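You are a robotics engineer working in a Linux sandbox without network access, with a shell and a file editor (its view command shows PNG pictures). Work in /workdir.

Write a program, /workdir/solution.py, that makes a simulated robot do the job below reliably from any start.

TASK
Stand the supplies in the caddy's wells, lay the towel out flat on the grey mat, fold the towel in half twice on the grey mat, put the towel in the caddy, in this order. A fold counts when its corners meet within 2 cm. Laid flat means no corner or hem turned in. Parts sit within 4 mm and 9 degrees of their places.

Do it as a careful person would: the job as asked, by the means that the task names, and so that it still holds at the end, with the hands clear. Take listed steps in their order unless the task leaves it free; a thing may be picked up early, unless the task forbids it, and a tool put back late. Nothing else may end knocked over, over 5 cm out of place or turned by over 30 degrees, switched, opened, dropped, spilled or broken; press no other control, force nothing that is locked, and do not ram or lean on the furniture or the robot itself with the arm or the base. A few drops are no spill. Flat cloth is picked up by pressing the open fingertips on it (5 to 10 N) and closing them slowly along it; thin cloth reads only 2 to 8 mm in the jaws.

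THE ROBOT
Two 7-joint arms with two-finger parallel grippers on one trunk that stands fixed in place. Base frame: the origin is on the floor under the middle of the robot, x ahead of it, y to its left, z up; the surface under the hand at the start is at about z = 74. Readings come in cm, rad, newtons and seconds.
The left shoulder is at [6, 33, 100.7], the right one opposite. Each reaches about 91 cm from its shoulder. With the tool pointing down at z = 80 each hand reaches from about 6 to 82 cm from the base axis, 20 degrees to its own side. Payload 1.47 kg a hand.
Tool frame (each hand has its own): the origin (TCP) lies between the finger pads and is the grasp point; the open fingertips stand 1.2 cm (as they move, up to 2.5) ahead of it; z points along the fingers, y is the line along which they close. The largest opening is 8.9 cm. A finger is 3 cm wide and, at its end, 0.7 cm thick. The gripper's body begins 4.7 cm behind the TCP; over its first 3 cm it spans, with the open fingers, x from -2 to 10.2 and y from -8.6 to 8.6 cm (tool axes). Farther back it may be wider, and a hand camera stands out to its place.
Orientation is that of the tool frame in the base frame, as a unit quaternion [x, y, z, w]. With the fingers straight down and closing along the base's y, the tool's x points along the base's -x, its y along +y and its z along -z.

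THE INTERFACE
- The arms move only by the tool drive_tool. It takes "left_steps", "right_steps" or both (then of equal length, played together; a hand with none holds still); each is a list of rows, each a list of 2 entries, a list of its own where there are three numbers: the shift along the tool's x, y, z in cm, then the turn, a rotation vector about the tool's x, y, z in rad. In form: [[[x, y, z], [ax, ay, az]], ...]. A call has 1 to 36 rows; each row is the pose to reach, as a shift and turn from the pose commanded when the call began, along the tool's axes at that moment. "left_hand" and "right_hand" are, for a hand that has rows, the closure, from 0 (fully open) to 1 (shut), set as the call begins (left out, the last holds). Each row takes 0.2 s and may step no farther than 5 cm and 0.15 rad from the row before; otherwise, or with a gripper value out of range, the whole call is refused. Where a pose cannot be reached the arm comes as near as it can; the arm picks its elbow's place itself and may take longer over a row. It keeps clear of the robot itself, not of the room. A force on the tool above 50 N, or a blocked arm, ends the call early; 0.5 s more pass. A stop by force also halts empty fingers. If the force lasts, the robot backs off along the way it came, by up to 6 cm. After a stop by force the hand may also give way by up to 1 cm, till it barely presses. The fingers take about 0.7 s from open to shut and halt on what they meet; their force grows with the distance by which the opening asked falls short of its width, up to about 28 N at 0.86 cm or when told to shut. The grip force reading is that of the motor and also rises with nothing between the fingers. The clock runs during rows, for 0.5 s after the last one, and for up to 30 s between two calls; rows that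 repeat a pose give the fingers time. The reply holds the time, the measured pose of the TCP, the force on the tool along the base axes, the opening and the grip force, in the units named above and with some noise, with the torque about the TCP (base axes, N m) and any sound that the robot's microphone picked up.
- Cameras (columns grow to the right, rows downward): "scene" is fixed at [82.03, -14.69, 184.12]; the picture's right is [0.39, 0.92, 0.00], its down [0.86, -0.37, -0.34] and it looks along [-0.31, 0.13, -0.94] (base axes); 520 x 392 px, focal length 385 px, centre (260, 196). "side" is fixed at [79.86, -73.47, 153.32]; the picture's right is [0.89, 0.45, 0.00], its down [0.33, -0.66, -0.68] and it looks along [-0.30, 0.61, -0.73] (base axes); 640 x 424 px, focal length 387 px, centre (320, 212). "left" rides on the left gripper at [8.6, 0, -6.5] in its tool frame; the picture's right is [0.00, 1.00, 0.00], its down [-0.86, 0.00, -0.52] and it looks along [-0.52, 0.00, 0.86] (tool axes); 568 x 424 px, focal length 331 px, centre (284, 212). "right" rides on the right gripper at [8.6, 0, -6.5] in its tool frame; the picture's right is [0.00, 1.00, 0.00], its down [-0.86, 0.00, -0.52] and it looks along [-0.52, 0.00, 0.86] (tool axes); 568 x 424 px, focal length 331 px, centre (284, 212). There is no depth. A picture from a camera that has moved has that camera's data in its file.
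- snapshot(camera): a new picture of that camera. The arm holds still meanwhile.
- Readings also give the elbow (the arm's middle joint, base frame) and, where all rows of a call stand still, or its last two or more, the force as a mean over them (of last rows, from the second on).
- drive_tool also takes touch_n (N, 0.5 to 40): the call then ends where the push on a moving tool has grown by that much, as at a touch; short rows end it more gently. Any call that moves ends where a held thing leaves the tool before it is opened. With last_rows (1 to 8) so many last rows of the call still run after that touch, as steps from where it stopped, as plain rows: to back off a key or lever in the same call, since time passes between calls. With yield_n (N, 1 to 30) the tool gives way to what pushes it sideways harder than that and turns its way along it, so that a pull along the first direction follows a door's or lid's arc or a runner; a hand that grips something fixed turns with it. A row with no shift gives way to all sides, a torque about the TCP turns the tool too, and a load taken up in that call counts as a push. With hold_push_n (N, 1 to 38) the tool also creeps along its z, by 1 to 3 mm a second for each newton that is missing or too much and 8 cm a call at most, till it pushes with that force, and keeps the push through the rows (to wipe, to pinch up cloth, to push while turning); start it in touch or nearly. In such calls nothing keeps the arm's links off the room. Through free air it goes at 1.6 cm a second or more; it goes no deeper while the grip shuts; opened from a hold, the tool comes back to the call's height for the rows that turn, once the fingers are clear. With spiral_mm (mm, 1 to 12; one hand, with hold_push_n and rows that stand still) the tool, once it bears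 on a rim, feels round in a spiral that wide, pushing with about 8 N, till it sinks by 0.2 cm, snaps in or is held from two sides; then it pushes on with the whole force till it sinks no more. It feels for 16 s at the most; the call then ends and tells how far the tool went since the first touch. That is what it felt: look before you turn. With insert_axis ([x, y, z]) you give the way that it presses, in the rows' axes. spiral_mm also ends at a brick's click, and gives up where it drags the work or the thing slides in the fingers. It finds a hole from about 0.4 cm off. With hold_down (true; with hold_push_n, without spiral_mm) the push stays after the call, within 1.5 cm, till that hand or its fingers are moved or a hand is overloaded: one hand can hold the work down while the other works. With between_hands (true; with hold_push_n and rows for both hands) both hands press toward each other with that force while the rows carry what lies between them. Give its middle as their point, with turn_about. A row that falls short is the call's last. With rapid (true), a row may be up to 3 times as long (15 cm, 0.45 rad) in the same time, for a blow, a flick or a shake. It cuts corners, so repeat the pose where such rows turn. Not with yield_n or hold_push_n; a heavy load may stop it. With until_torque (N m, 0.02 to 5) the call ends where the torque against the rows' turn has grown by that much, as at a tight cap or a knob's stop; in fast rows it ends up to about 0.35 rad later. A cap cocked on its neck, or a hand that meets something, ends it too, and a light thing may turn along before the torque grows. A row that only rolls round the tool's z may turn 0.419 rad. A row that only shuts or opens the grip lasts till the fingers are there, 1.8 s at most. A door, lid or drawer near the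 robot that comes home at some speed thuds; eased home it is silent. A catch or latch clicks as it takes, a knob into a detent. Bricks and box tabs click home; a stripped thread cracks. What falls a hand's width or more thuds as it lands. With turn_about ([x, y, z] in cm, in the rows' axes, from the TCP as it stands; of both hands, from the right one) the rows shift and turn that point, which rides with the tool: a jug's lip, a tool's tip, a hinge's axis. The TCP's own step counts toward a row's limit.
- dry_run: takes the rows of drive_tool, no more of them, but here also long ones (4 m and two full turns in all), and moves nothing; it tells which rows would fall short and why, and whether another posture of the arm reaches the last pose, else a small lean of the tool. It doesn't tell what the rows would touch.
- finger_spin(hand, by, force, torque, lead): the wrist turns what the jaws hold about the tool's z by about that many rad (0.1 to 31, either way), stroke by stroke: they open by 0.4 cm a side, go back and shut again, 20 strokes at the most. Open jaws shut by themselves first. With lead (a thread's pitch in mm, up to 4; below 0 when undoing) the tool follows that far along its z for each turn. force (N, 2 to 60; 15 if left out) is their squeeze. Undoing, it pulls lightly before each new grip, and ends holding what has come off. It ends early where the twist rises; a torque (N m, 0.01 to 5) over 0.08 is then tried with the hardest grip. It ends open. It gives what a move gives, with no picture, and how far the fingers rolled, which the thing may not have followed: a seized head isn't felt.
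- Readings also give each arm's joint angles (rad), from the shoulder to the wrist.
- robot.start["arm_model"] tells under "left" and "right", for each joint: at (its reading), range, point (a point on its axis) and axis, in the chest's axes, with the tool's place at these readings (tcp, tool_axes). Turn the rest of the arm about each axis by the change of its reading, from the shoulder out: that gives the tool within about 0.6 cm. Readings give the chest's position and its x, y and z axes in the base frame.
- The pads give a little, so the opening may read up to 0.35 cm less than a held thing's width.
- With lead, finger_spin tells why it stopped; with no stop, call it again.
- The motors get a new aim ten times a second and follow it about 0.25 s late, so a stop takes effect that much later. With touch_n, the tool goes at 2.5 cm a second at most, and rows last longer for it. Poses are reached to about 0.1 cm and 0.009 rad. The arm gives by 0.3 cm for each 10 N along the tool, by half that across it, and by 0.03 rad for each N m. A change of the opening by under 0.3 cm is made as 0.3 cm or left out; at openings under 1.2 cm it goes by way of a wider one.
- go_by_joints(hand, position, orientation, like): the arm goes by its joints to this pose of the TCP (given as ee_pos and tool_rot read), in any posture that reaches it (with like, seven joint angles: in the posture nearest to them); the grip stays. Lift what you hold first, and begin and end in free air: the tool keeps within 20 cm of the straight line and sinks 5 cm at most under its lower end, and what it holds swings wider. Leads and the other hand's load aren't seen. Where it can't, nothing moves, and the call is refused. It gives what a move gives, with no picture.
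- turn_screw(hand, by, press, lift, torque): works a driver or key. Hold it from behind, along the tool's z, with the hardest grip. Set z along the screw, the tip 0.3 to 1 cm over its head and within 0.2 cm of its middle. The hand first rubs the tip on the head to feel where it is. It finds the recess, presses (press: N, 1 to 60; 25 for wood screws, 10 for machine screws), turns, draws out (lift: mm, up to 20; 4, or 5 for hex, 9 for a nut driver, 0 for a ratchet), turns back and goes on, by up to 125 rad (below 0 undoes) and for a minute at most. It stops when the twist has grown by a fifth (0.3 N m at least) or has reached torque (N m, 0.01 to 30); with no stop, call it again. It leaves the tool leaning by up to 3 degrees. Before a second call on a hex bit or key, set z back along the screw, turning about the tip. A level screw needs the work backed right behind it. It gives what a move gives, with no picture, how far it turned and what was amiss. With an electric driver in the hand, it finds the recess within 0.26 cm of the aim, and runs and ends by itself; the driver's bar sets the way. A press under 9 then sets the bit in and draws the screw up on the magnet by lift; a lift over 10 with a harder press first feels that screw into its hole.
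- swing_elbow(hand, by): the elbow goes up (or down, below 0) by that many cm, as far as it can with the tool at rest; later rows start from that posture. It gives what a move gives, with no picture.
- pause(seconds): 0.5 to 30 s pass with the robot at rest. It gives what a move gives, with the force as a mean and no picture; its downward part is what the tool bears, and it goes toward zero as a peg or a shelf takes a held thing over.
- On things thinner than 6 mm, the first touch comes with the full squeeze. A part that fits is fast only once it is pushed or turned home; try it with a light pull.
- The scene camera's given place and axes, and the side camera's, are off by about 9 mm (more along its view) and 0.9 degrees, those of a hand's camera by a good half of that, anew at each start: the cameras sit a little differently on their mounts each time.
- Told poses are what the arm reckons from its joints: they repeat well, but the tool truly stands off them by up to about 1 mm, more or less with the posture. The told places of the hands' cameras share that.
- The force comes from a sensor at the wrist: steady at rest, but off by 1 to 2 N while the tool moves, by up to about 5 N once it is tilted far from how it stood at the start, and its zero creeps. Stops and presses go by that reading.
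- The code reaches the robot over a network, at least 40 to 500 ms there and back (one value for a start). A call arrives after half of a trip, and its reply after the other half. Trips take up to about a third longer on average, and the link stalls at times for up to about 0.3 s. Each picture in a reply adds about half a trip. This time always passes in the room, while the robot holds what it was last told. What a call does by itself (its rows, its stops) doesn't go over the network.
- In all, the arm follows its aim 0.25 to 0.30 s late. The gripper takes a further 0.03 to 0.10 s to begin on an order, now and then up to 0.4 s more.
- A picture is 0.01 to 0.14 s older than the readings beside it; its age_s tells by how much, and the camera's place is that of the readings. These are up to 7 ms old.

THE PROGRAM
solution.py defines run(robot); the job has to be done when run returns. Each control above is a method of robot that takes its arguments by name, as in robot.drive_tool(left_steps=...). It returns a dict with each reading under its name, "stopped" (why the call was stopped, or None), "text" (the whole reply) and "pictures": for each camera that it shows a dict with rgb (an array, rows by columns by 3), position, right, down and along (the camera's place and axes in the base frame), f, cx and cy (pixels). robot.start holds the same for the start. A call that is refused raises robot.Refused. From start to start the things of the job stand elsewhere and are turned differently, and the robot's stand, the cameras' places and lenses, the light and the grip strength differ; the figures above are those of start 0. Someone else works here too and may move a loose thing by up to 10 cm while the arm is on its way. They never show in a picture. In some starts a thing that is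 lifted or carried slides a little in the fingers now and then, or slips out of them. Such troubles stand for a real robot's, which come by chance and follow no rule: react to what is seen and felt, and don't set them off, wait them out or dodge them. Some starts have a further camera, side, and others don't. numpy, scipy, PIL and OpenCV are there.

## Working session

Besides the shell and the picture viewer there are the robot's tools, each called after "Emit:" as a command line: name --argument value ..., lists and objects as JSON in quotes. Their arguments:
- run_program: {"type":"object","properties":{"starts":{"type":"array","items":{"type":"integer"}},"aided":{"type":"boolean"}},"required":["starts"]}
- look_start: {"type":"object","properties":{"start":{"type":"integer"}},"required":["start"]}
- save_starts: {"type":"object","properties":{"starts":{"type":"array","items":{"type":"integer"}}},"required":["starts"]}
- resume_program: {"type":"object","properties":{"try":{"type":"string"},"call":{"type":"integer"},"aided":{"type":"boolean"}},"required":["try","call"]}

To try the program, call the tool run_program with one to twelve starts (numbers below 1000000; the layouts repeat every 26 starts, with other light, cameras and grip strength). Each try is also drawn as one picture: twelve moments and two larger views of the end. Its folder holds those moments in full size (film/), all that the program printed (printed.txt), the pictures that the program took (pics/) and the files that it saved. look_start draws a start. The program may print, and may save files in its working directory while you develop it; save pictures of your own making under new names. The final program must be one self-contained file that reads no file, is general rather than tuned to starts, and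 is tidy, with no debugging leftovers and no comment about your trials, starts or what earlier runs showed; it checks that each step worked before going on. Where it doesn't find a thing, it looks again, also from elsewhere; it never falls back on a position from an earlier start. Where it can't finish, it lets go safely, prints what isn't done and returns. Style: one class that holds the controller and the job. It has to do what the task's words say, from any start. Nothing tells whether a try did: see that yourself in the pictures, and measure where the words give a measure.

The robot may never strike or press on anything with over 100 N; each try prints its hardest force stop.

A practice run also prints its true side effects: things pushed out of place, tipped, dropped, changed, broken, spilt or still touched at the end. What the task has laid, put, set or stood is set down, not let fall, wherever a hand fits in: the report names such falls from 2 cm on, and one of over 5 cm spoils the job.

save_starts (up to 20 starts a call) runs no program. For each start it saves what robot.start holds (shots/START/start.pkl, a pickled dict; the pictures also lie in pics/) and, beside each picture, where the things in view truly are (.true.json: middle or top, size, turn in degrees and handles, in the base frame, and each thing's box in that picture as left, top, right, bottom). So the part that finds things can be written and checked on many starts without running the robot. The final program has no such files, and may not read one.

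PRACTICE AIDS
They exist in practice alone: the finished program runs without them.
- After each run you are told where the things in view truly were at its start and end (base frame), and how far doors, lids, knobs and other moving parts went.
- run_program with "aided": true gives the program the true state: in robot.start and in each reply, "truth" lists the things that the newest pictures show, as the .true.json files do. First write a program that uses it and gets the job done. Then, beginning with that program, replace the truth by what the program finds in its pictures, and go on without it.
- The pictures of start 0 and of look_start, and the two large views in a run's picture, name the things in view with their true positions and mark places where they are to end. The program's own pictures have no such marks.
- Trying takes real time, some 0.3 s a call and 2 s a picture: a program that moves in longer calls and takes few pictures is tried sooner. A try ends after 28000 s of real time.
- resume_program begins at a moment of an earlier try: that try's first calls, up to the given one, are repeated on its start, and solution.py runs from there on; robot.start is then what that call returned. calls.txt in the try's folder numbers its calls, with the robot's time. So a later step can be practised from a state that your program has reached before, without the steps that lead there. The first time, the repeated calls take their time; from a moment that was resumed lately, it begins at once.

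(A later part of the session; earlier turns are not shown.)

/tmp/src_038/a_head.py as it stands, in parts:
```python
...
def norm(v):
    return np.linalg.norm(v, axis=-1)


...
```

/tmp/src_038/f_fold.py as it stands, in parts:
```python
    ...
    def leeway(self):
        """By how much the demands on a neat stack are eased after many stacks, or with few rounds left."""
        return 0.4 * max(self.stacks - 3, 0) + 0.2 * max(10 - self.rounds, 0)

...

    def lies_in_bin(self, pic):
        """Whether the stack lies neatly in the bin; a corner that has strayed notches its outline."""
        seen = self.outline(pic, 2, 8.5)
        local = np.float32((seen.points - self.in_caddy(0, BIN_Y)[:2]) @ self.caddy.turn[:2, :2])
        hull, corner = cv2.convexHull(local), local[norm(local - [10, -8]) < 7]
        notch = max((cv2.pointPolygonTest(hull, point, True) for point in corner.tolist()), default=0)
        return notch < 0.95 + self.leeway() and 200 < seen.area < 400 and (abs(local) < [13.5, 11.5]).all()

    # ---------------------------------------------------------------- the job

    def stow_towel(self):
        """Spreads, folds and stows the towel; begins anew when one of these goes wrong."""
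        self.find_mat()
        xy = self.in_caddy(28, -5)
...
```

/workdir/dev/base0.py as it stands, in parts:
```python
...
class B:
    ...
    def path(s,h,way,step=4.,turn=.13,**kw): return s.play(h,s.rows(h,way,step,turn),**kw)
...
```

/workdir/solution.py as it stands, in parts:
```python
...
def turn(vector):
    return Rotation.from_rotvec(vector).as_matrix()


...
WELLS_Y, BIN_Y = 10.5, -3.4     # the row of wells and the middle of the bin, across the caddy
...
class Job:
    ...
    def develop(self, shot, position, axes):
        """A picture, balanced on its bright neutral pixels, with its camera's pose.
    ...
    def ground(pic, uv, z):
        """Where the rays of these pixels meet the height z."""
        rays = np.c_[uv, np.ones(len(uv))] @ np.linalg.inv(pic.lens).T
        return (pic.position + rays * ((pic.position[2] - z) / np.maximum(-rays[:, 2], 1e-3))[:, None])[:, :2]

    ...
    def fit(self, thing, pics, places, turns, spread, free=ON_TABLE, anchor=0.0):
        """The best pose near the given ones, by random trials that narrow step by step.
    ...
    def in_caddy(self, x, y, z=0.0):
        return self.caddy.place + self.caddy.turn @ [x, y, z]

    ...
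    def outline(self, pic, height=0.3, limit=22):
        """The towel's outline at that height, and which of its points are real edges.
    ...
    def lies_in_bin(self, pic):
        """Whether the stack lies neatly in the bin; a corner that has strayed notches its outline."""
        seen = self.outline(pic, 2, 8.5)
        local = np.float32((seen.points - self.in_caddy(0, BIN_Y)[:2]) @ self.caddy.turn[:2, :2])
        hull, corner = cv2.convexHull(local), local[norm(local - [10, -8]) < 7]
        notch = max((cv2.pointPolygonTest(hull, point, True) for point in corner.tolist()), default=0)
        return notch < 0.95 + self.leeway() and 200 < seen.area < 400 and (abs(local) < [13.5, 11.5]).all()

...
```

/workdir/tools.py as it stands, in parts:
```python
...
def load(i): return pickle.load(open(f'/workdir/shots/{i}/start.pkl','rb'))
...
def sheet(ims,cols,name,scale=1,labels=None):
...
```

View /workdir/v/a.png

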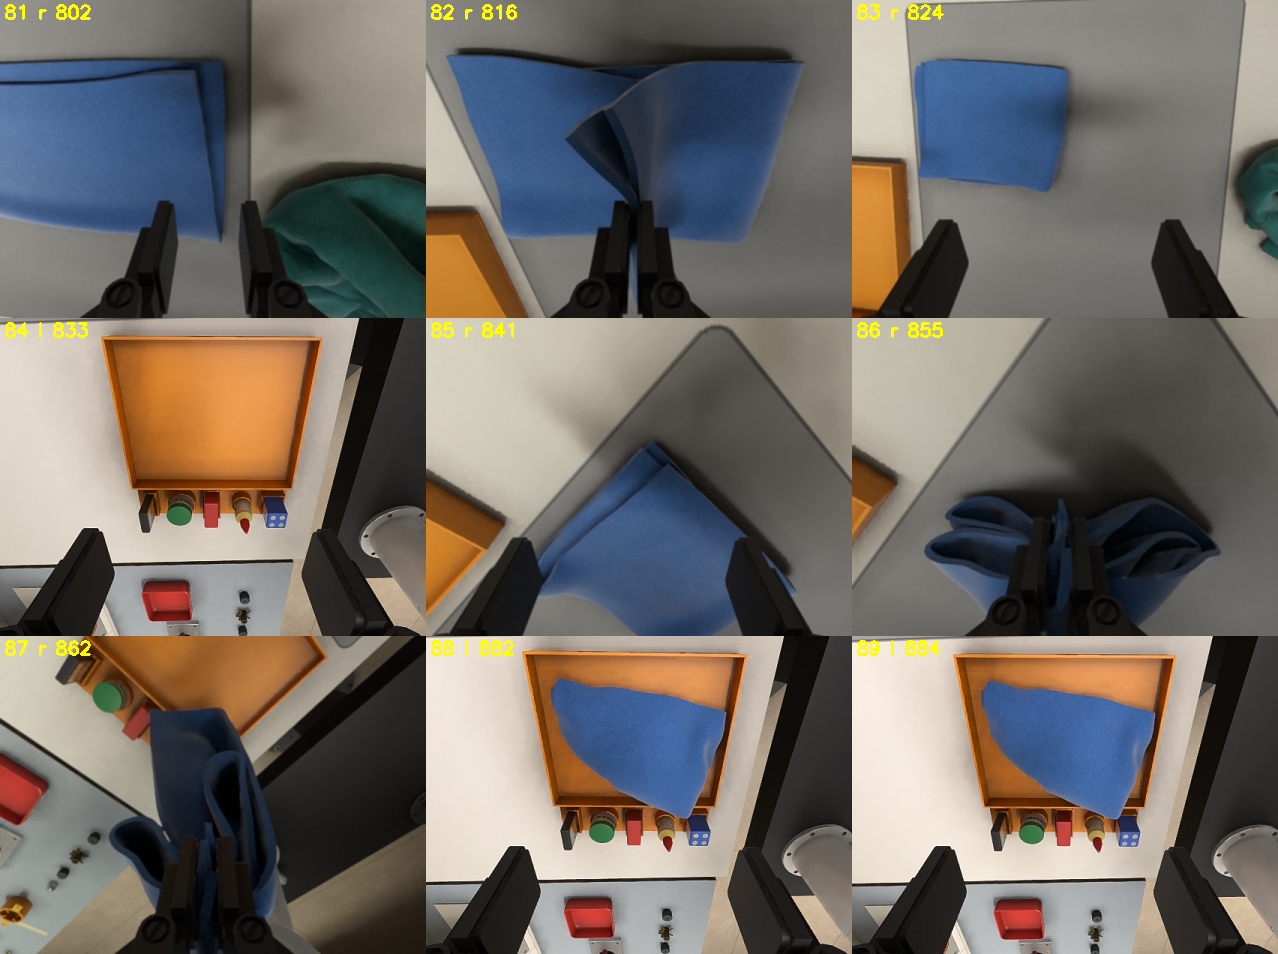

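```bash
cd /workdir; ls -l --time-style=full-iso runs/040_start*/film.png runs/040_start*/solution.py | awk '{print $7,$9}' | cut -c1-8,19-; ls runs | grep -E "^03[3-9]|^04" | tr '\n' ' '
cat > dev/t34.py <<'E'
import sys,glob,os,json,pickle
sys.path.insert(0,'/workdir')
import numpy as np, cv2
import solution as S
class R: start={}
def shot(f):
    d=json.load(open(f[:-3]+'json')); d['rgb']=cv2.imread(f)[...,::-1]; return d
def get(run):
    F=[f for f in sorted(glob.glob(run+'/pics/*.png'),key=lambda f:int(os.path.basename(f).split('_')[0]))]
    j=S.Job(R); s=shot(F[-1])
    pic=j.develop(s,np.array(s['position'])-S.TABLE,np.column_stack([s['right'],s['down'],s['along']]))
    mid=j.ground(pic,np.array([[284,150.]]),0)[0]
    j.caddy=j.fit(S.CADDY,[pic],np.r_[mid,0]+j.random.normal(0,[3,3,0],(300,3)),[np.eye(3)]*300,2.0)
    return j,pic
if __name__=='__main__':
    out={}
    for run in sys.argv[1:]:
        j,pic=get(run)
        seen=j.outline(pic,2,8.5)
        local=np.float32((seen.points-j.in_caddy(0,S.BIN_Y)[:2])@j.caddy.turn[:2,:2])
        (c,(w,h),a)=cv2.minAreaRect(local)
        gap=max(-cv2.pointPolygonTest(local,p.tolist(),True) for p in cv2.boxPoints((c,(w,h),a)))
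        print(run[5:],'cad %.2f area %.0f fill %.3f wh %.1f %.1f gap %.1f'%(j.caddy.score,seen.area,seen.area/w/h,max(w,h),min(w,h),gap),local.min(0).round(1),local.max(0).round(1),j.lies_in_bin(pic),flush=True)
E
(timeout 120 python3 dev/t34.py runs/040_start* > /tmp/o1 &  timeout 120 python3 dev/t34.py runs/036_start* runs/037_start* > /tmp/o2; wait); cat /tmp/o1 /tmp/o2
```

```text
00:00:00 runs/040_start219/film.png
12:21:55 runs/040_start219/solution.py
00:00:00 runs/040_start220/film.png
12:20:53 runs/040_start220/solution.py
00:00:00 runs/040_start224/film.png
12:20:54 runs/040_start224/solution.py
00:00:00 runs/040_start225/film.png
12:21:58 runs/040_start225/solution.py
00:00:00 runs/040_start226/film.png
12:20:52 runs/040_start226/solution.py
00:00:00 runs/040_start227/film.png
12:21:55 runs/040_start227/solution.py
00:00:00 runs/040_start228/film.png
12:20:54 runs/040_start228/solution.py
00:00:00 runs/040_start229/film.png
12:21:48 runs/040_start229/solution.py
00:00:00 runs/040_start230/film.png
12:20:50 runs/040_start230/solution.py
00:00:00 runs/040_start231/film.png
12:21:49 runs/040_start231/solution.py
00:00:00 runs/040_start232/film.png
12:20:54 runs/040_start232/solution.py
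00:00:00 runs/040_start233/film.png
12:21:56 runs/040_start233/solution.py
033_start20 034_start20 035_start0 035_start10 035_start103 035_start11 035_start129 035_start15 035_start25 035_start3 035_start5 035_start6 035_start7 035_start9 036_start200 036_start201 036_start202 036_start203 036_start204 036_start205 036_start206 036_start207 036_start208 036_start209 036_start210 036_start211 037_start212 037_start213 037_start214 037_start215 037_start216 037_start217 037_start218 037_start219 037_start220 037_start221 037_start222 037_start223 040_start219 040_start220 040_start224 040_start225 040_start226 040_start227 040_start228 040_start229 040_start230 040_start231 040_start232 040_start233 040_start219 cad 0.39 area 278 fill 0.810 wh 20.1 17.1 gap 4.1 [-9.9 -7.3] [ 9.8 10.5] True
040_start220 cad 0.59 area 261 fill 0.810 wh 19.7 16.3 gap 3.8 [-7.7 -8.3] [10.8  9.7] True
040_start224 cad 0.64 area 254 fill 0.766 wh 19.4 17.1 gap 5.8 [-10.3  -7.9] [9.5 9.1] True
040_start225 cad 0.58 area 293 fill 0.850 wh 20.0 17.2 gap 2.5 [-9.3 -8.8] [10.8  8.8] True
040_start226 cad 0.71 area 280 fill 0.781 wh 22.3 16.1 gap 7.1 [-11.7  -7.3] [10.3 10.6] True
040_start227 cad 0.70 area 266 fill 0.848 wh 19.2 16.3 gap 2.3 [-9.2 -8.6] [10.3  8.3] True
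040_start228 cad 0.65 area 262 fill 0.839 wh 19.0 16.4 gap 3.8 [-9.7 -8.2] [9.6 8.4] True
040_start229 cad 0.48 area 281 fill 0.833 wh 19.5 17.3 gap 5.3 [-10.4  -8.8] [9.3 8.4] True
040_start230 cad 0.80 area 266 fill 0.844 wh 18.9 16.6 gap 3.3 [-8.7 -7.8] [10.3  8.8] True
040_start231 cad 0.54 area 264 fill 0.794 wh 19.2 17.3 gap 5.4 [-10.6  -8.4] [9.5 8.6] True
040_start232 cad 0.72 area 265 fill 0.862 wh 18.8 16.3 gap 3.3 [-9.5 -7.7] [9.7 8.7] True
040_start233 cad 0.57 area 263 fill 0.880 wh 18.5 16.2 gap 2.2 [-8.  -7.4] [10.7  8.6] True
036_start200 cad 0.48 area 259 fill 0.841 wh 18.5 16.7 gap 4.2 [-8.4 -8.8] [10.1  7.9] True
036_start201 cad 0.67 area 299 fill 0.891 wh 19.5 17.2 gap 2.0 [-8.8 -6.9] [10.6 10.5] True
036_start202 cad 0.79 area 268 fill 0.837 wh 19.6 16.3 gap 3.5 [-9.1 -7.4] [10.6  8.9] True
036_start203 cad 0.43 area 264 fill 0.861 wh 19.1 16.1 gap 2.3 [-8.2 -8. ] [11.4  7.9] True
036_start204 cad 0.71 area 278 fill 0.898 wh 18.3 16.9 gap 1.8 [-8.8 -9.3] [10.2  8.1] True
036_start205 cad 0.72 area 265 fill 0.816 wh 18.5 17.5 gap 3.5 [-9.9 -7.3] [ 8.7 10.1] True
036_start206 cad 0.52 area 241 fill 0.805 wh 19.0 15.8 gap 4.8 [-9.3 -7.4] [10.   8.2] True
036_start207 cad 0.77 area 282 fill 0.872 wh 20.0 16.2 gap 3.0 [-8.3 -7.8] [11.2  9.2] True
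036_start208 cad 0.72 area 279 fill 0.830 wh 20.1 16.7 gap 3.7 [-9.6 -8. ] [10.6  8.9] True
036_start209 cad 0.58 area 242 fill 0.774 wh 18.4 17.0 gap 5.7 [-10.2  -8.7] [10.1  8.6] True
036_start210 cad 0.59 area 283 fill 0.880 wh 19.1 16.8 gap 2.5 [-8.6 -6.9] [10.4 10.2] True
036_start211 cad 0.70 area 266 fill 0.837 wh 18.8 16.9 gap 3.8 [-8.9 -7.2] [9.8 9.8] True
037_start212 cad 0.73 area 261 fill 0.800 wh 19.6 16.6 gap 4.6 [-10.5  -8.3] [9.8 8.4] True
037_start213 cad 0.71 area 263 fill 0.814 wh 19.0 17.0 gap 3.9 [-10.6  -9. ] [10.1  7.9] True
037_start214 cad 0.79 area 266 fill 0.857 wh 18.9 16.4 gap 3.5 [-9.9 -7.7] [9.6 8.8] True
037_start215 cad 0.70 area 256 fill 0.806 wh 19.7 16.1 gap 5.7 [-10.2  -8.1] [9.7 7.9] True
037_start216 cad 0.52 area 269 fill 0.904 wh 18.5 16.1 gap 1.8 [-9.2 -7.2] [9.4 8.9] True
037_start217 cad 0.80 area 272 fill 0.849 wh 19.5 16.4 gap 3.4 [-8.8 -7.5] [10.7  8.9] True
037_start218 cad 0.54 area 255 fill 0.830 wh 19.1 16.1 gap 3.5 [-9.5 -7.1] [9.9 9. ] True
037_start219 cad 0.43 area 300 fill 0.899 wh 20.0 16.7 gap 1.9 [-9.5 -6.7] [11.1 10.1] True
037_start220 cad 0.52 area 286 fill 0.905 wh 20.0 15.8 gap 1.7 [-8.6 -7. ] [10.9 10.1] True
037_start221 cad 0.63 area 265 fill 0.865 wh 18.0 17.0 gap 2.6 [-9.1 -8.9] [10.2  8.4] True
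037_start222 cad 0.45 area 244 fill 0.787 wh 18.7 16.5 gap 4.2 [-9.5 -7.4] [9.4 9.1] True
037_start223 cad 0.52 area 264 fill 0.885 wh 18.9 15.8 gap 2.5 [-9.3 -8.4] [10.6  7.8] True
```

```bash
cd /workdir; cat > dev/t35.py <<'E'
import sys; sys.path.insert(0,'/workdir'); sys.path.insert(0,'/workdir/dev')
from t34 import *
from tools import sheet
ims=[];lab=[]
for run in sys.argv[1:]:
    F=[f for f in sorted(glob.glob(run+'/pics/*.png'),key=lambda f:int(os.path.basename(f).split('_')[0]))]
    ims.append(cv2.imread(F[-1])[0:300,120:460,::-1]); lab.append(run[5:])
sheet(ims,4,'v/a.png',1,lab)
E
python3 dev/t35.py runs/040_start*
```

```text
(no output)
```

View /workdir/v/a.png

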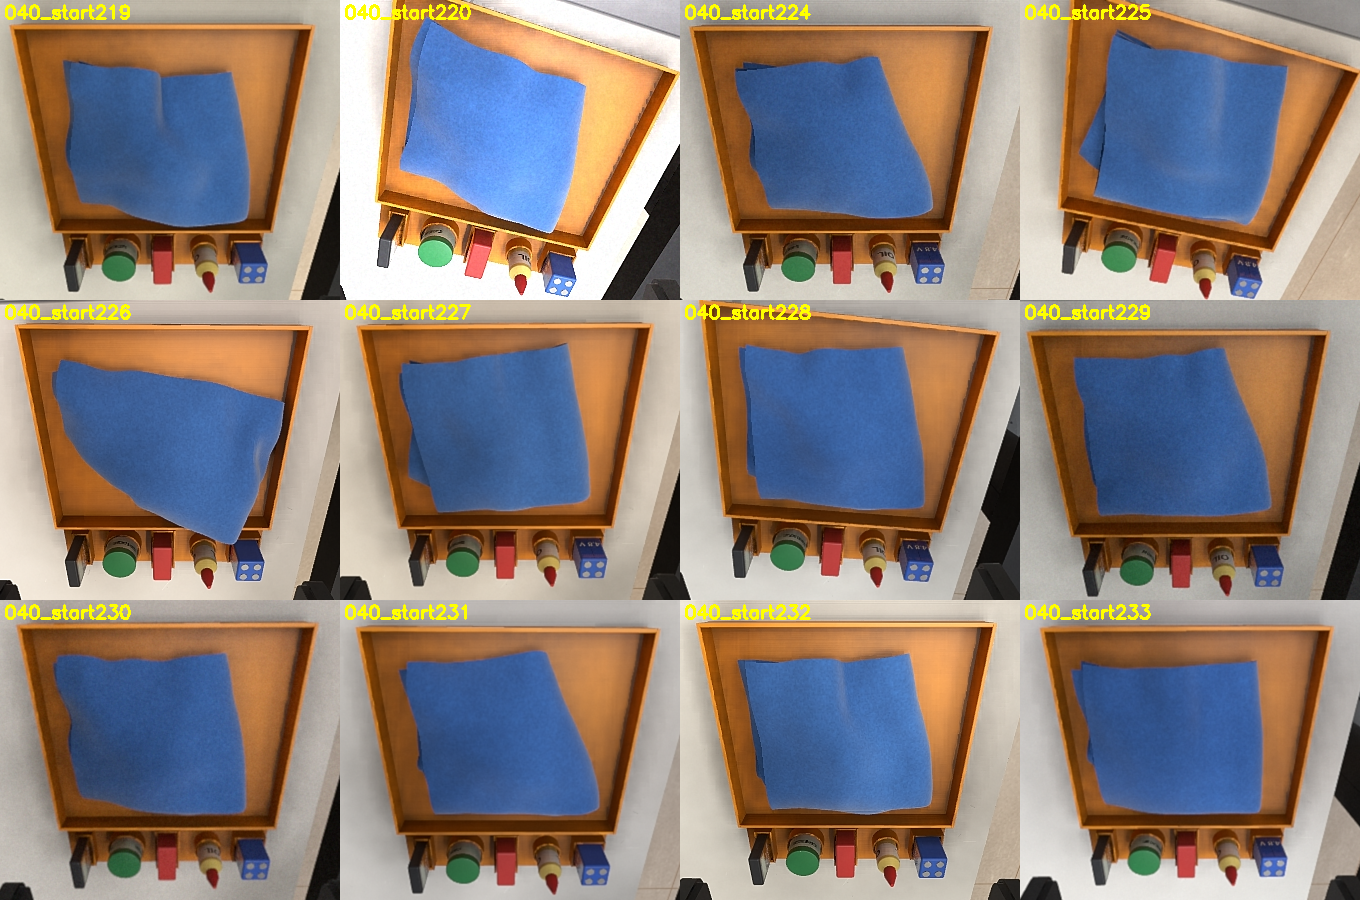

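```bash
cd /workdir; cat > dev/t36.py <<'E'
import sys; sys.path.insert(0,'/workdir'); sys.path.insert(0,'/workdir/dev')
from t34 import *
for run in sys.argv[1:]:
    j,pic=get(run)
    seen=j.outline(pic,2,8.5)
    local=np.float32((seen.points-j.in_caddy(0,S.BIN_Y)[:2])@j.caddy.turn[:2,:2])
    mid=(local.min(0)+local.max(0))/2
    print(run[5:],'near',[round(float(S.norm(local-c).min()),1) for c in ([10,8],[10,-8],[-10,8],[-10,-8])],'diag',[round(float((local@c).max()/2**.5),1) for c in ([1,1],[1,-1],[-1,1],[-1,-1])],'ptp %.1f %.1f'%(np.ptp(local@[1,1])/2**.5,np.ptp(local@[1,-1])/2**.5), 'len %.1f'%max(cv2.minAreaRect(local)[1]),j.lies_in_bin(pic))
E
python3 dev/t36.py runs/040_start* runs/036_start* runs/037_start*
```

```text
040_start219 near [1.6, 1.6, 0.1, 3.9] diag [11.2, 11.2, 13.5, 9.1] ptp 20.2 24.8 len 20.1 True
040_start220 near [1.8, 0.1, 2.3, 5.0] diag [11.7, 12.9, 12.1, 8.4] ptp 20.1 24.9 len 19.7 True
040_start224 near [2.2, 1.3, 0.1, 6.1] diag [10.8, 11.5, 12.8, 8.0] ptp 18.8 24.3 len 19.4 True
040_start225 near [1.2, 1.3, 1.1, 3.0] diag [12.1, 11.6, 11.9, 10.9] ptp 23.0 23.5 len 20.0 True
040_start226 near [5.4, 1.0, 0.1, 3.8] diag [7.4, 11.7, 13.9, 10.8] ptp 18.1 25.6 len 22.3 True
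040_start227 near [2.2, 1.2, 1.6, 4.2] diag [11.2, 11.5, 11.1, 9.9] ptp 21.1 22.7 len 19.2 True
040_start228 near [1.7, 1.2, 0.7, 4.9] diag [11.3, 11.6, 12.0, 9.0] ptp 20.3 23.6 len 19.0 True
040_start229 near [1.0, 1.0, 0.3, 5.0] diag [12.0, 12.1, 12.6, 9.2] ptp 21.2 24.7 len 19.5 True
040_start230 near [1.8, 0.5, 1.3, 4.6] diag [11.0, 12.3, 11.9, 9.1] ptp 20.1 24.2 len 18.9 True
040_start231 near [1.9, 1.4, 0.1, 5.7] diag [11.4, 11.5, 12.9, 8.4] ptp 19.8 24.3 len 19.2 True
040_start232 near [1.5, 0.9, 0.8, 4.3] diag [11.6, 11.9, 12.0, 9.3] ptp 20.9 23.9 len 18.8 True
040_start233 near [1.3, 0.7, 2.0, 4.1] diag [11.4, 12.2, 11.4, 9.3] ptp 20.7 23.6 len 18.5 True
036_start200 near [1.3, 0.4, 2.1, 5.4] diag [11.7, 12.8, 10.8, 8.9] ptp 20.6 23.6 len 18.5 True
036_start201 near [0.4, 1.5, 1.3, 3.7] diag [14.2, 11.5, 12.7, 9.4] ptp 23.6 24.1 len 19.5 True
036_start202 near [1.1, 0.7, 0.9, 4.7] diag [11.7, 12.2, 12.4, 8.9] ptp 20.5 24.6 len 19.6 True
036_start203 near [1.0, 0.7, 1.9, 4.7] diag [12.0, 12.4, 11.2, 9.3] ptp 21.2 23.6 len 19.1 True
036_start204 near [0.8, 0.8, 1.7, 3.8] diag [12.1, 12.0, 11.0, 10.6] ptp 22.7 23.1 len 18.3 True
036_start205 near [2.4, 2.0, 0.1, 3.8] diag [10.5, 10.8, 13.3, 9.4] ptp 19.8 24.1 len 18.5 True
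036_start206 near [1.5, 0.8, 0.8, 5.9] diag [11.3, 12.1, 12.0, 7.8] ptp 19.1 24.1 len 19.0 True
036_start207 near [2.0, 0.5, 1.9, 2.5] diag [11.2, 12.8, 11.9, 10.4] ptp 21.5 24.7 len 20.0 True
036_start208 near [1.0, 0.8, 0.4, 4.5] diag [12.5, 12.0, 12.5, 9.2] ptp 21.8 24.5 len 20.1 True
036_start209 near [1.9, 1.4, 1.7, 7.1] diag [11.5, 11.7, 11.2, 7.0] ptp 18.5 23.0 len 18.4 True
036_start210 near [0.6, 1.1, 1.4, 3.2] diag [12.3, 11.8, 12.6, 9.7] ptp 22.0 24.5 len 19.1 True
036_start211 near [1.5, 1.2, 1.1, 5.0] diag [11.2, 11.7, 12.7, 8.4] ptp 19.6 24.4 len 18.8 True
037_start212 near [2.4, 1.4, 1.0, 5.0] diag [11.0, 11.4, 12.1, 8.8] ptp 19.8 23.5 len 19.6 True
037_start213 near [2.1, 1.2, 1.3, 5.0] diag [10.8, 11.9, 11.9, 9.1] ptp 20.0 23.8 len 19.0 True
037_start214 near [1.6, 1.3, 0.4, 4.5] diag [11.6, 11.5, 12.3, 9.2] ptp 20.7 23.8 len 18.9 True
037_start215 near [2.3, 1.0, 0.4, 5.6] diag [10.6, 11.9, 12.4, 8.4] ptp 18.9 24.3 len 19.7 True
037_start216 near [1.6, 1.3, 0.9, 2.6] diag [11.2, 11.4, 12.5, 10.4] ptp 21.6 23.9 len 18.5 True
037_start217 near [1.2, 0.5, 1.2, 4.7] diag [11.9, 12.7, 12.0, 9.0] ptp 20.9 24.7 len 19.5 True
037_start218 near [1.6, 2.0, 0.6, 5.0] diag [11.7, 10.8, 12.3, 8.5] ptp 20.2 23.1 len 19.1 True
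037_start219 near [0.1, 2.0, 0.5, 3.3] diag [13.1, 11.9, 13.0, 9.7] ptp 22.7 24.9 len 20.0 True
037_start220 near [0.4, 1.0, 1.7, 3.3] diag [12.8, 12.3, 12.4, 9.5] ptp 22.3 24.7 len 20.0 True
037_start221 near [1.6, 0.8, 1.6, 3.9] diag [11.2, 12.2, 11.1, 10.3] ptp 21.5 23.3 len 18.0 True
037_start222 near [2.3, 2.2, 0.8, 5.9] diag [11.6, 10.6, 12.0, 7.9] ptp 19.5 22.6 len 18.7 True
037_start223 near [1.2, 1.1, 1.4, 4.2] diag [11.7, 12.2, 11.3, 9.7] ptp 21.3 23.6 len 18.9 True
```

```bash
cd /workdir; python3 - <<'E'
p='src/f_fold.py'
s=open(p).read()
old=s[s.index("    def lies_in_bin(self, pic):"):s.index("    # ---------------------------------------------------------------- the job")]
new='''    def lies_in_bin(self, pic):
        """Whether the stack lies neatly in the bin.

        A corner that has strayed notches its outline; a layer that is turned under cuts off the next corner.
        """
        seen = self.outline(pic, 2, 8.5)
        local = np.float32((seen.points - self.in_caddy(0, BIN_Y)[:2]) @ self.caddy.turn[:2, :2])
        hull, corner = cv2.convexHull(local), local[norm(local - [10, -8]) < 7]
        notch = max((cv2.pointPolygonTest(hull, point, True) for point in corner.tolist()), default=0)
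        neat = notch < 0.95 + self.leeway() and norm(local - [10, 8]).min() < 3.8 + self.leeway()
        return neat and 200 < seen.area < 400 and (abs(local) < [13.5, 11.5]).all()

'''
open(p,'w').write(s.replace(old,new))
E
sh mk.sh; diff /tmp/solution_038.py solution.py; awk 'length>120' solution.py; python3 dev/t36.py runs/040_start* runs/036_start* runs/037_start* | awk '{print $1,$NF}' | tr '\n' ';'; echo; python3 dev/t36.py runs/035_start* 2>&1 | cut -c1-45,95-; timeout 300 python3 dev/mock.py 2>&1 | tail -5
```

```text
1428 solution.py
1382c1382,1385
<         """Whether the stack lies neatly in the bin; a corner that has strayed notches its outline."""
---
>         """Whether the stack lies neatly in the bin.
> 
>         A corner that has strayed notches its outline; a layer that is turned under cuts off the next corner.
>         """
1387c1390,1391
<         return notch < 0.95 + self.leeway() and 200 < seen.area < 400 and (abs(local) < [13.5, 11.5]).all()
---
>         neat = notch < 0.95 + self.leeway() and norm(local - [10, 8]).min() < 3.8 + self.leeway()
>         return neat and 200 < seen.area < 400 and (abs(local) < [13.5, 11.5]).all()
040_start219 True;040_start220 True;040_start224 True;040_start225 True;040_start226 False;040_start227 True;040_start228 True;040_start229 True;040_start230 True;040_start231 True;040_start232 True;040_start233 True;036_start200 True;036_start201 True;036_start202 True;036_start203 True;036_start204 True;036_start205 True;036_start206 True;036_start207 True;036_start208 True;036_start209 True;036_start210 True;036_start211 True;037_start212 True;037_start213 True;037_start214 True;037_start215 True;037_start216 True;037_start217 True;037_start218 True;037_start219 True;037_start220 True;037_start221 True;037_start222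 True;037_start223 True;
035_start0 near [7.3, 10.1, 0.3, 6.2] diag [8
035_start10 near [13.9, 8.1, 9.4, 2.5] diag [se
035_start103 near [9.7, 12.6, 0.8, 7.7] diag e
035_start11 near [12.8, 17.8, 3.4, 10.0] diagalse
035_start129 near [22.0, 20.2, 7.1, 3.3] diagFalse
035_start15 near [10.8, 1.5, 11.9, 4.0] diag se
035_start25 near [19.5, 14.3, 11.2, 1.1] diaglse
035_start3 near [6.4, 0.5, 9.9, 5.0] diag [8.
035_start5 near [0.5, 3.7, 3.6, 8.7] diag [14
035_start6 near [1.4, 3.8, 15.9, 16.5] diag [se
035_start7 near [3.2, 3.9, 9.7, 8.7] diag [18
035_start9 near [12.3, 4.4, 14.6, 6.2] diag [
stow False
True
out True
release at [ 0.19 -0.04  4.    3.35 -0.    0.  ] -0.0
['spares case', 'cell tester', 'receiver battery', 'grease pot', 'shaft oiler'] 334.59999999999985
```

```bash
cd /workdir; cat > dev/t37.py <<'E'
import sys,os; sys.path.insert(0,'/workdir')
from tools import *
ims=[];lab=[]
for s in sys.argv[1:]:
    d='runs/040_start'+s
    T=[l.split()[1] for l in open(d+'/calls.txt') if 'snapshot' in l]
    F=[f for f in sorted(glob.glob(d+'/pics/*.png'),key=lambda f:int(os.path.basename(f).split('_')[0])) if not os.path.basename(f).startswith('000')]
    for k,f in enumerate(F):
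        j=json.load(open(f[:-3]+'json'))
        if j['position'][2]-74>=27 and float(T[k])>200 and 'scene' not in f:
            im=cv2.imread(f)[...,::-1]
            b=((im[...,2].astype(int)-im[...,0])>40).mean()
            if b>0.015:
                ims.append(cv2.resize(im,None,fx=.28,fy=.28,interpolation=cv2.INTER_AREA)); lab.append(f'{s} {float(T[k]):.0f}')
print(len(ims))
sheet(ims,10,'v/a.png',1,lab)
E
python3 dev/t37.py 224 225 226 227 228
```

```text
143
```

View /workdir/v/a.png

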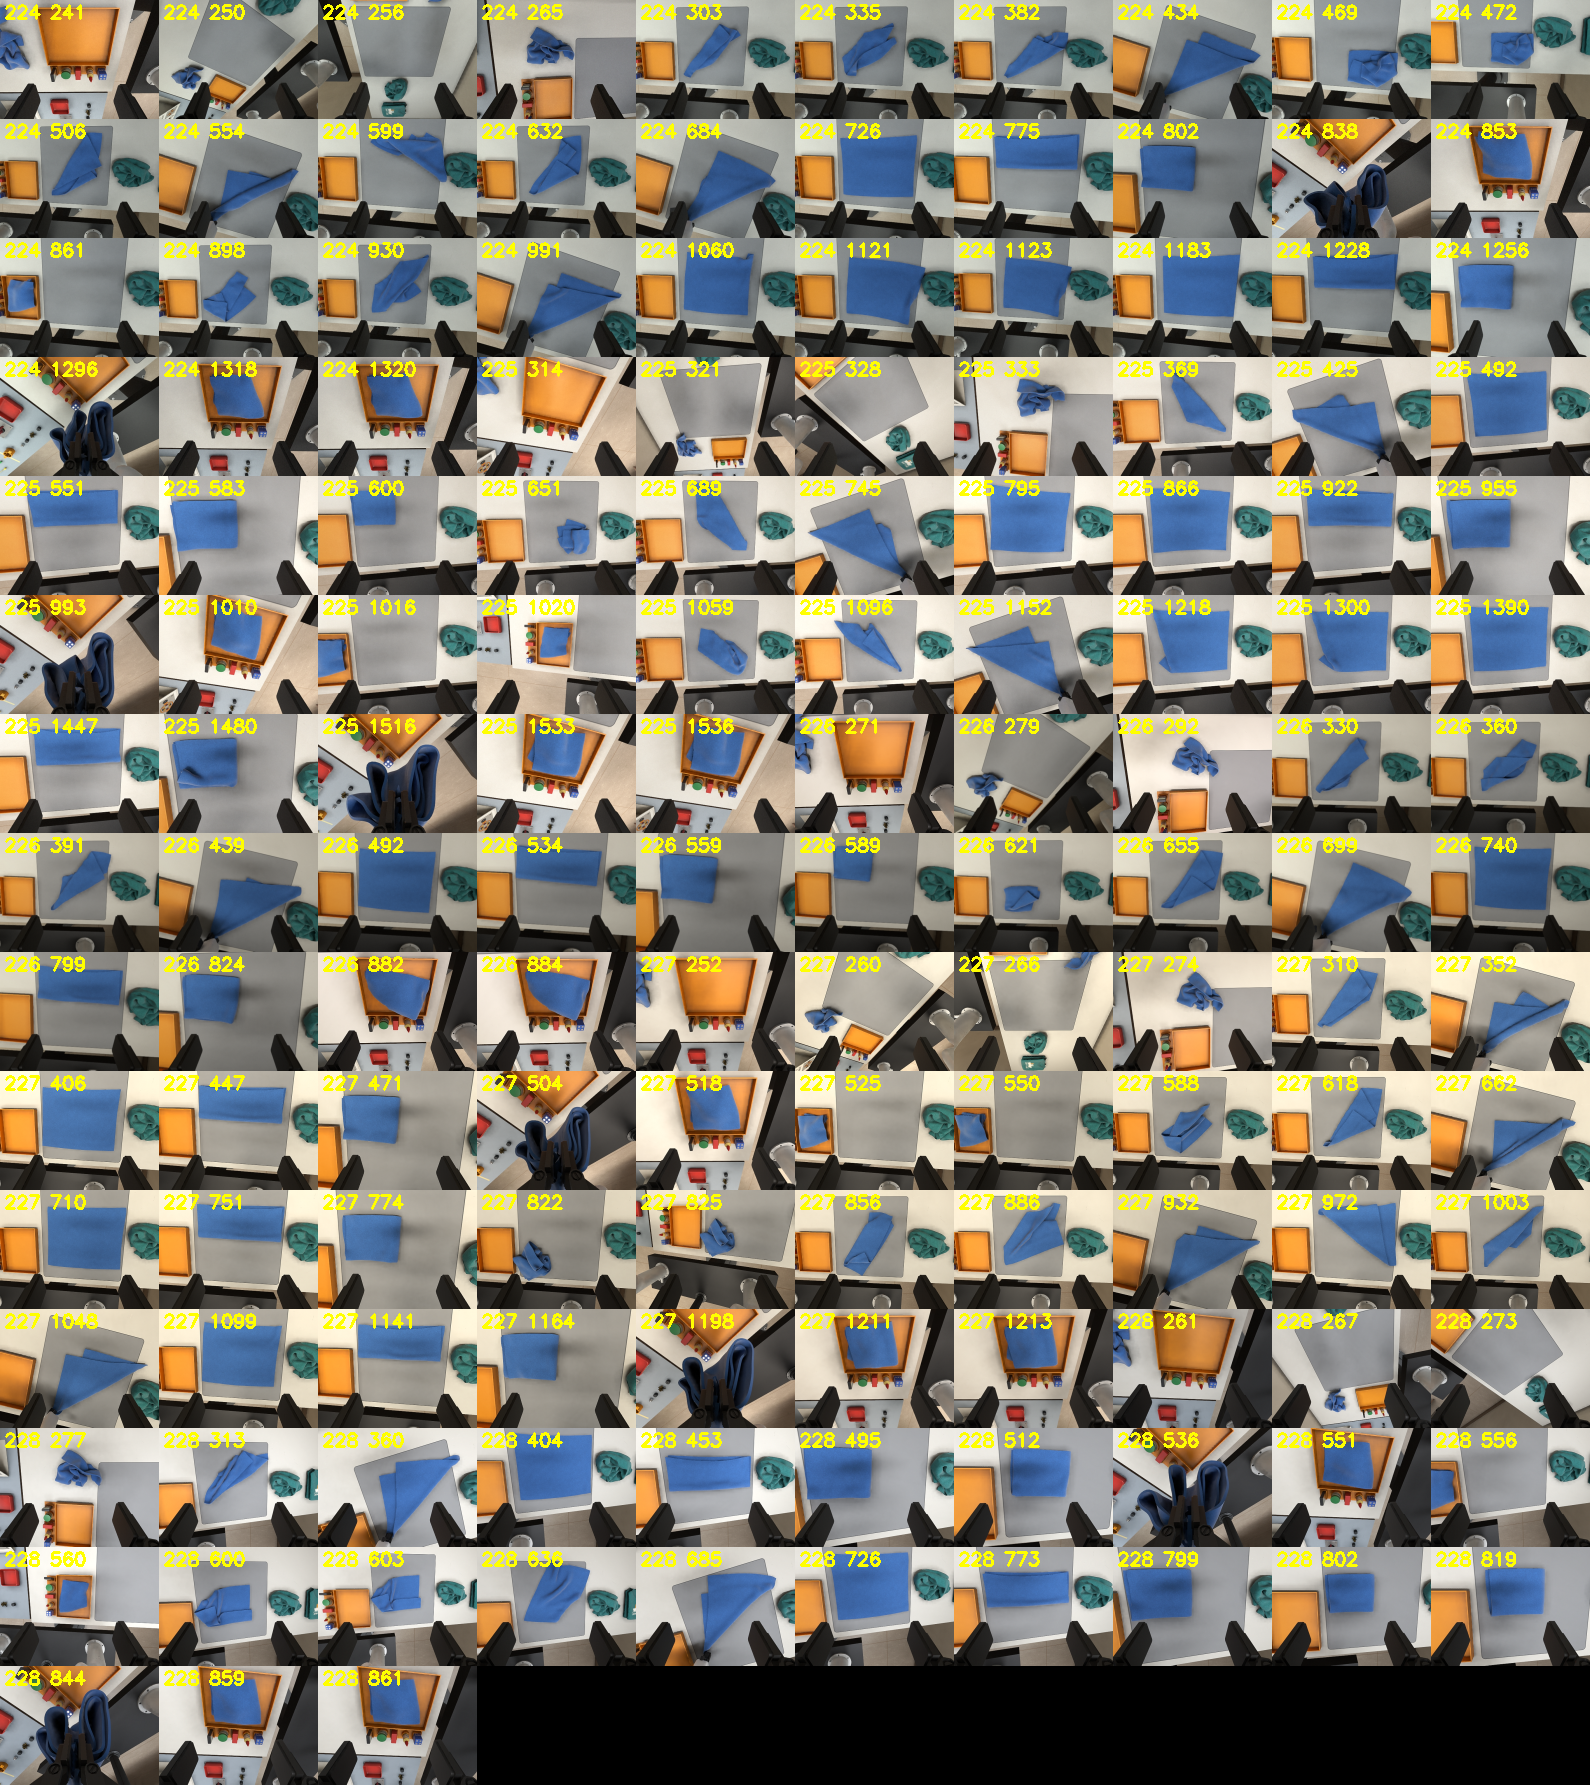

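```bash
cd /workdir; python3 dev/t37.py 229 230 231 232 220; cp v/a.png v/b.png; python3 dev/t37.py 233
```

```text
116
117
```

View /workdir/v/b.png

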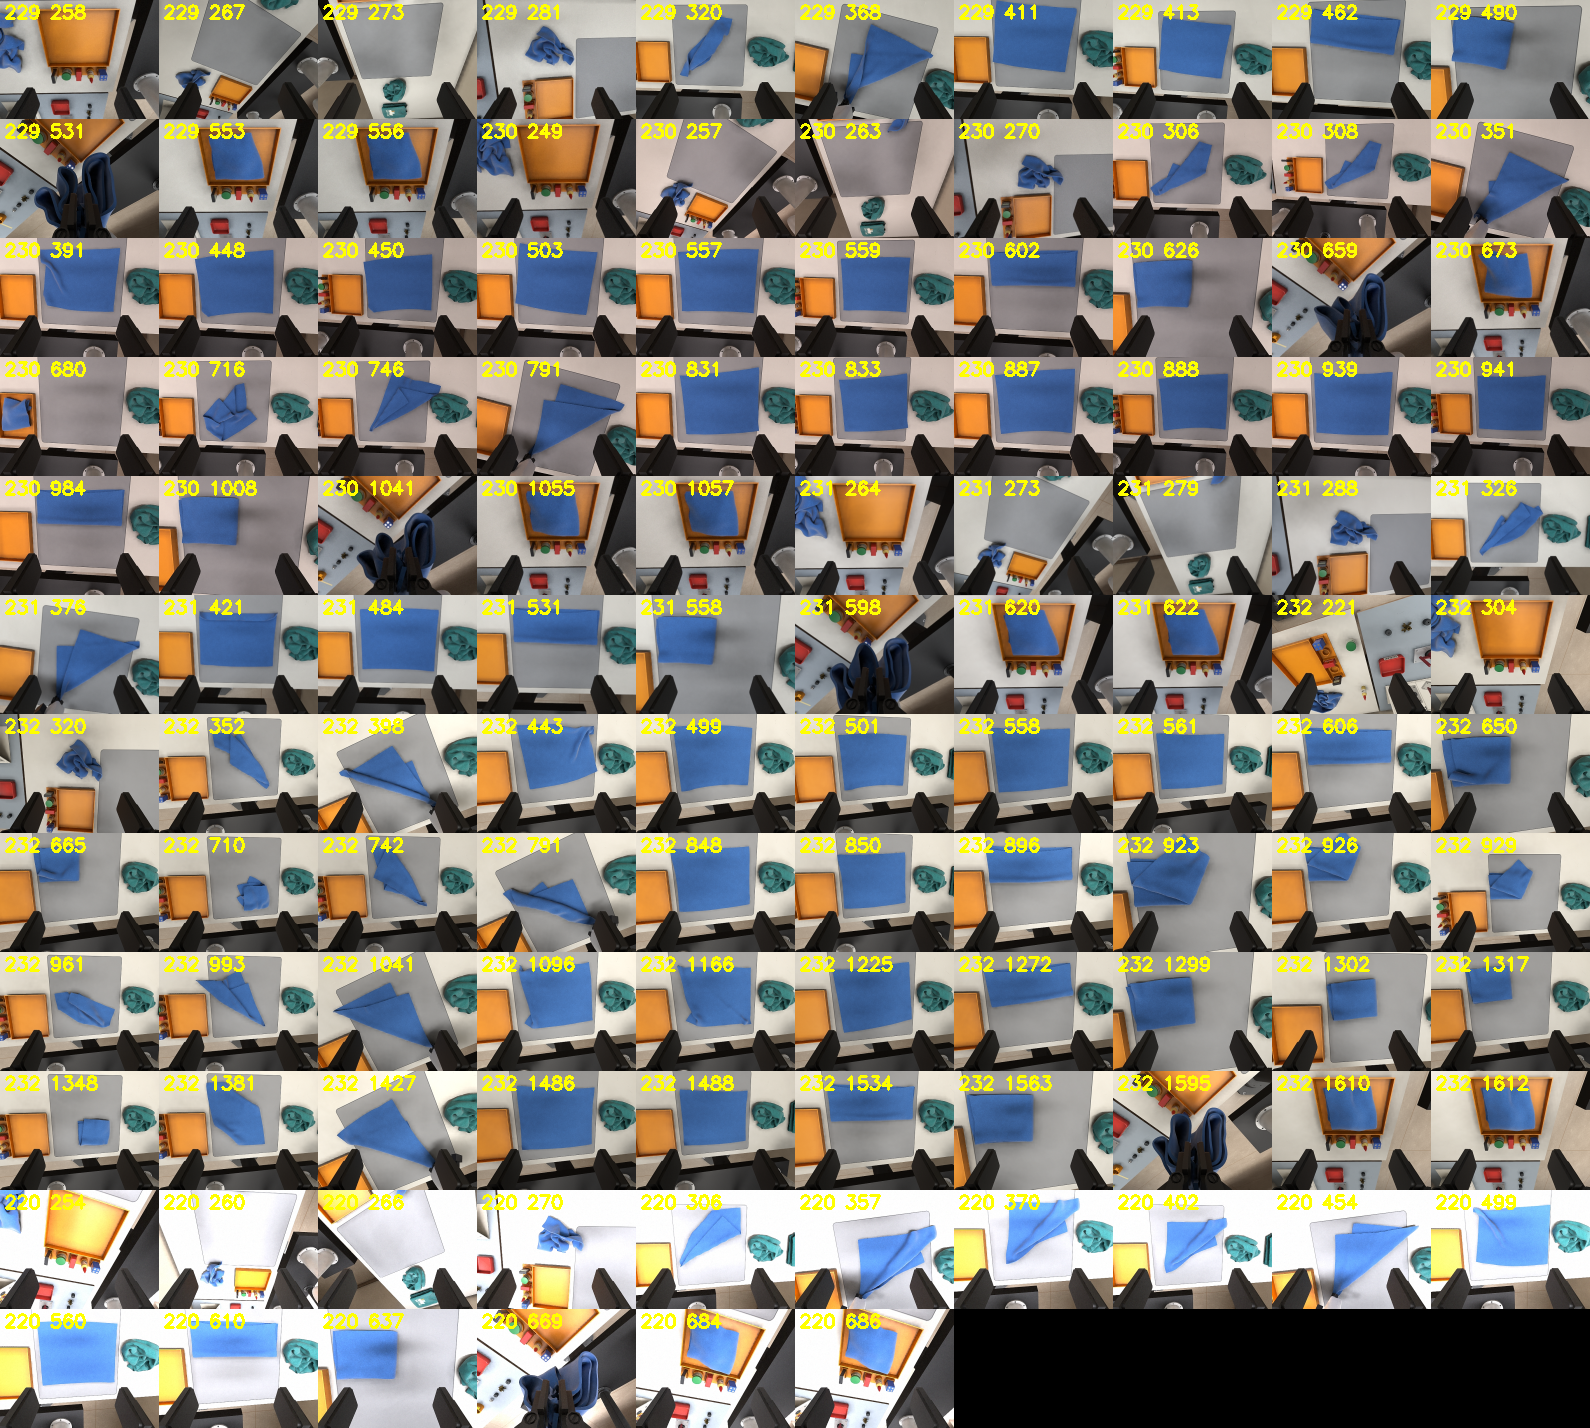

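View /workdir/v/a.png

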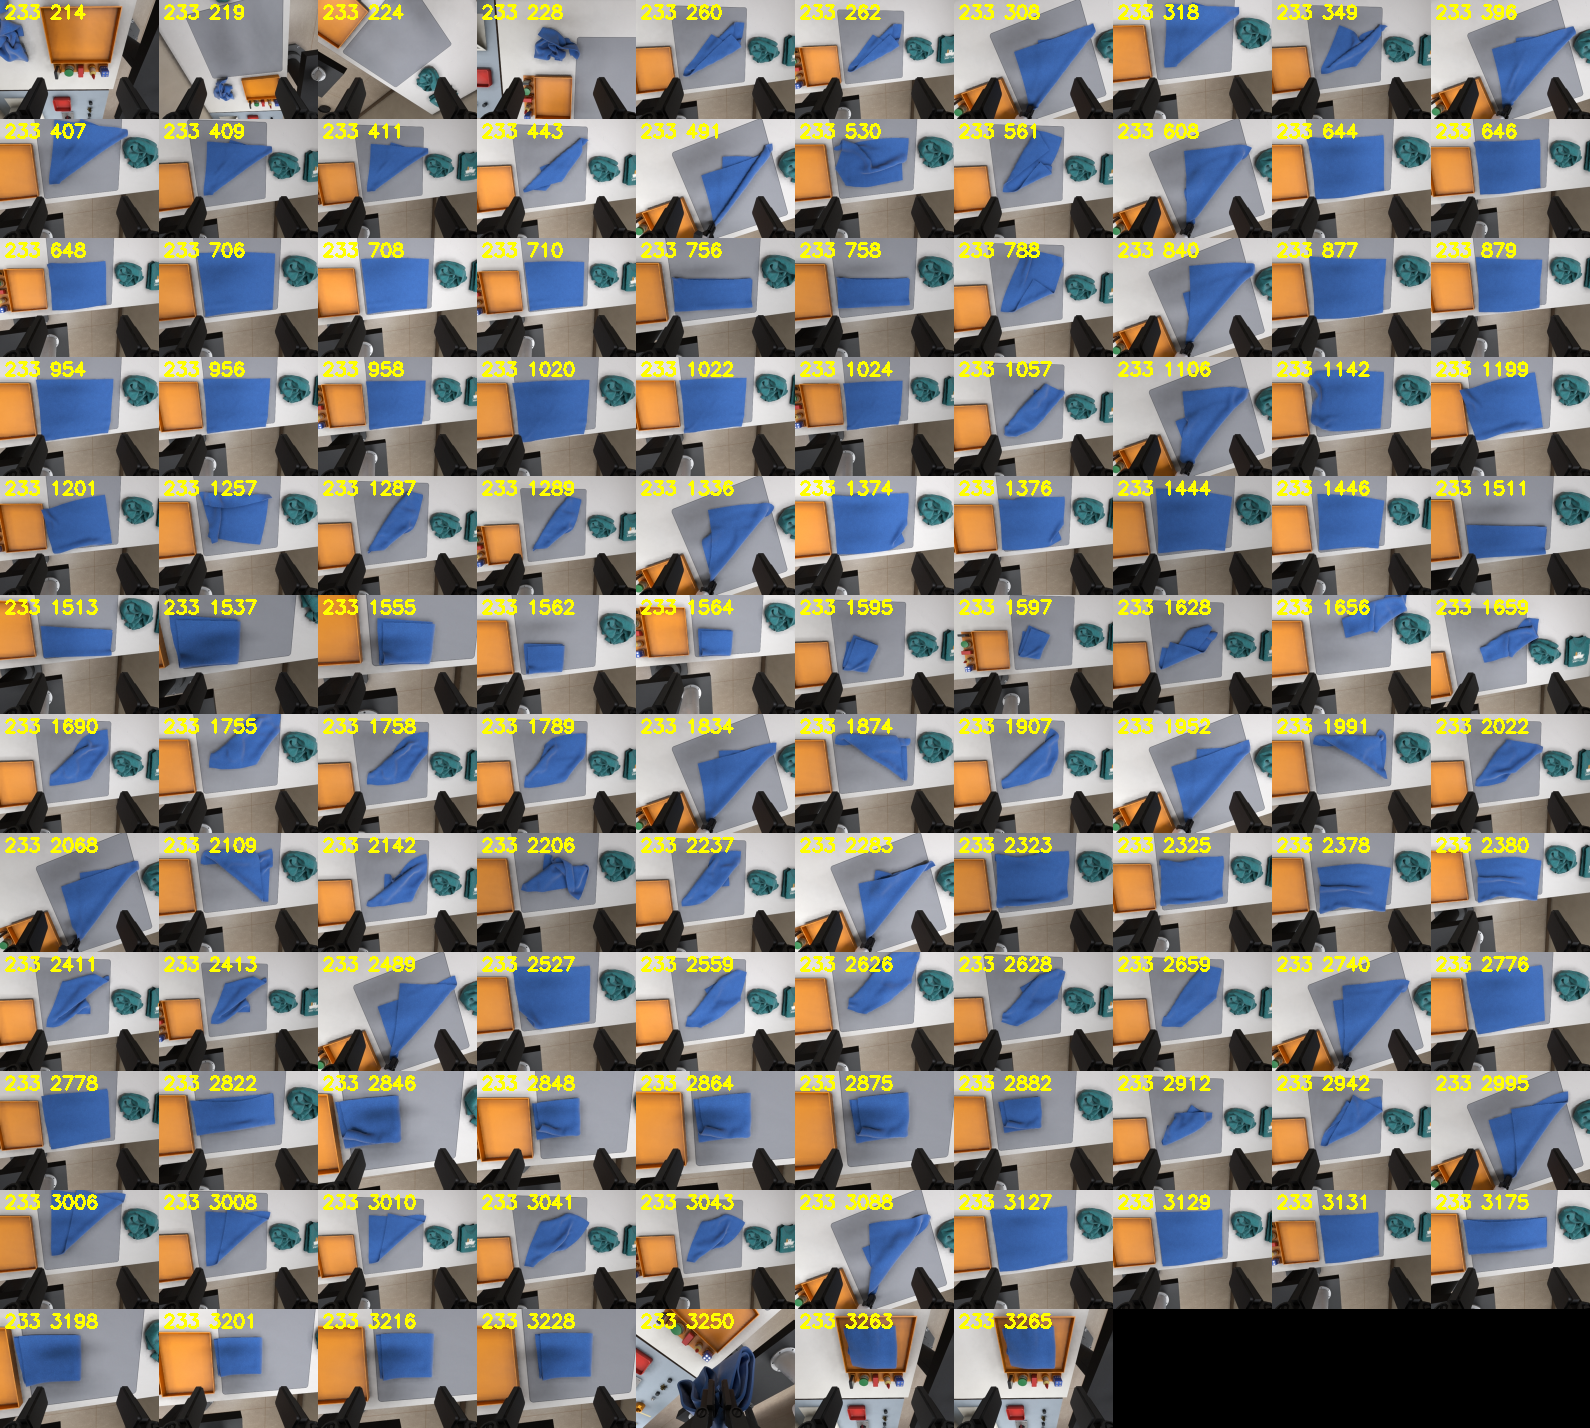

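```bash
cd /workdir; cat > dev/t38.py <<'E'
import sys,os; sys.path.insert(0,'/workdir')
from tools import *
ims=[];lab=[]
def add(s,a,b,sc):
    d='runs/040_start'+s
    T=[l.split()[1] for l in open(d+'/calls.txt') if 'snapshot' in l]
    F=[f for f in sorted(glob.glob(d+'/pics/*.png'),key=lambda f:int(os.path.basename(f).split('_')[0])) if not os.path.basename(f).startswith('000')]
    for k,f in enumerate(F):
        if a<=float(T[k])<=b:
            ims.append(cv2.resize(cv2.imread(f)[...,::-1],None,fx=sc,fy=sc,interpolation=cv2.INTER_AREA)); lab.append(f'{s} {float(T[k]):.0f}')
add('233',3130,3132,.8); add('233',3174,3176,.8); add('233',3226,3245,.8)
sheet(ims,3,'v/a.png',1,lab)
ims=[];lab=[]
add('232',185,260,.5)
sheet(ims,5,'v/b.png',1,lab)
E
python3 dev/t38.py
```

```text
(no output)
```

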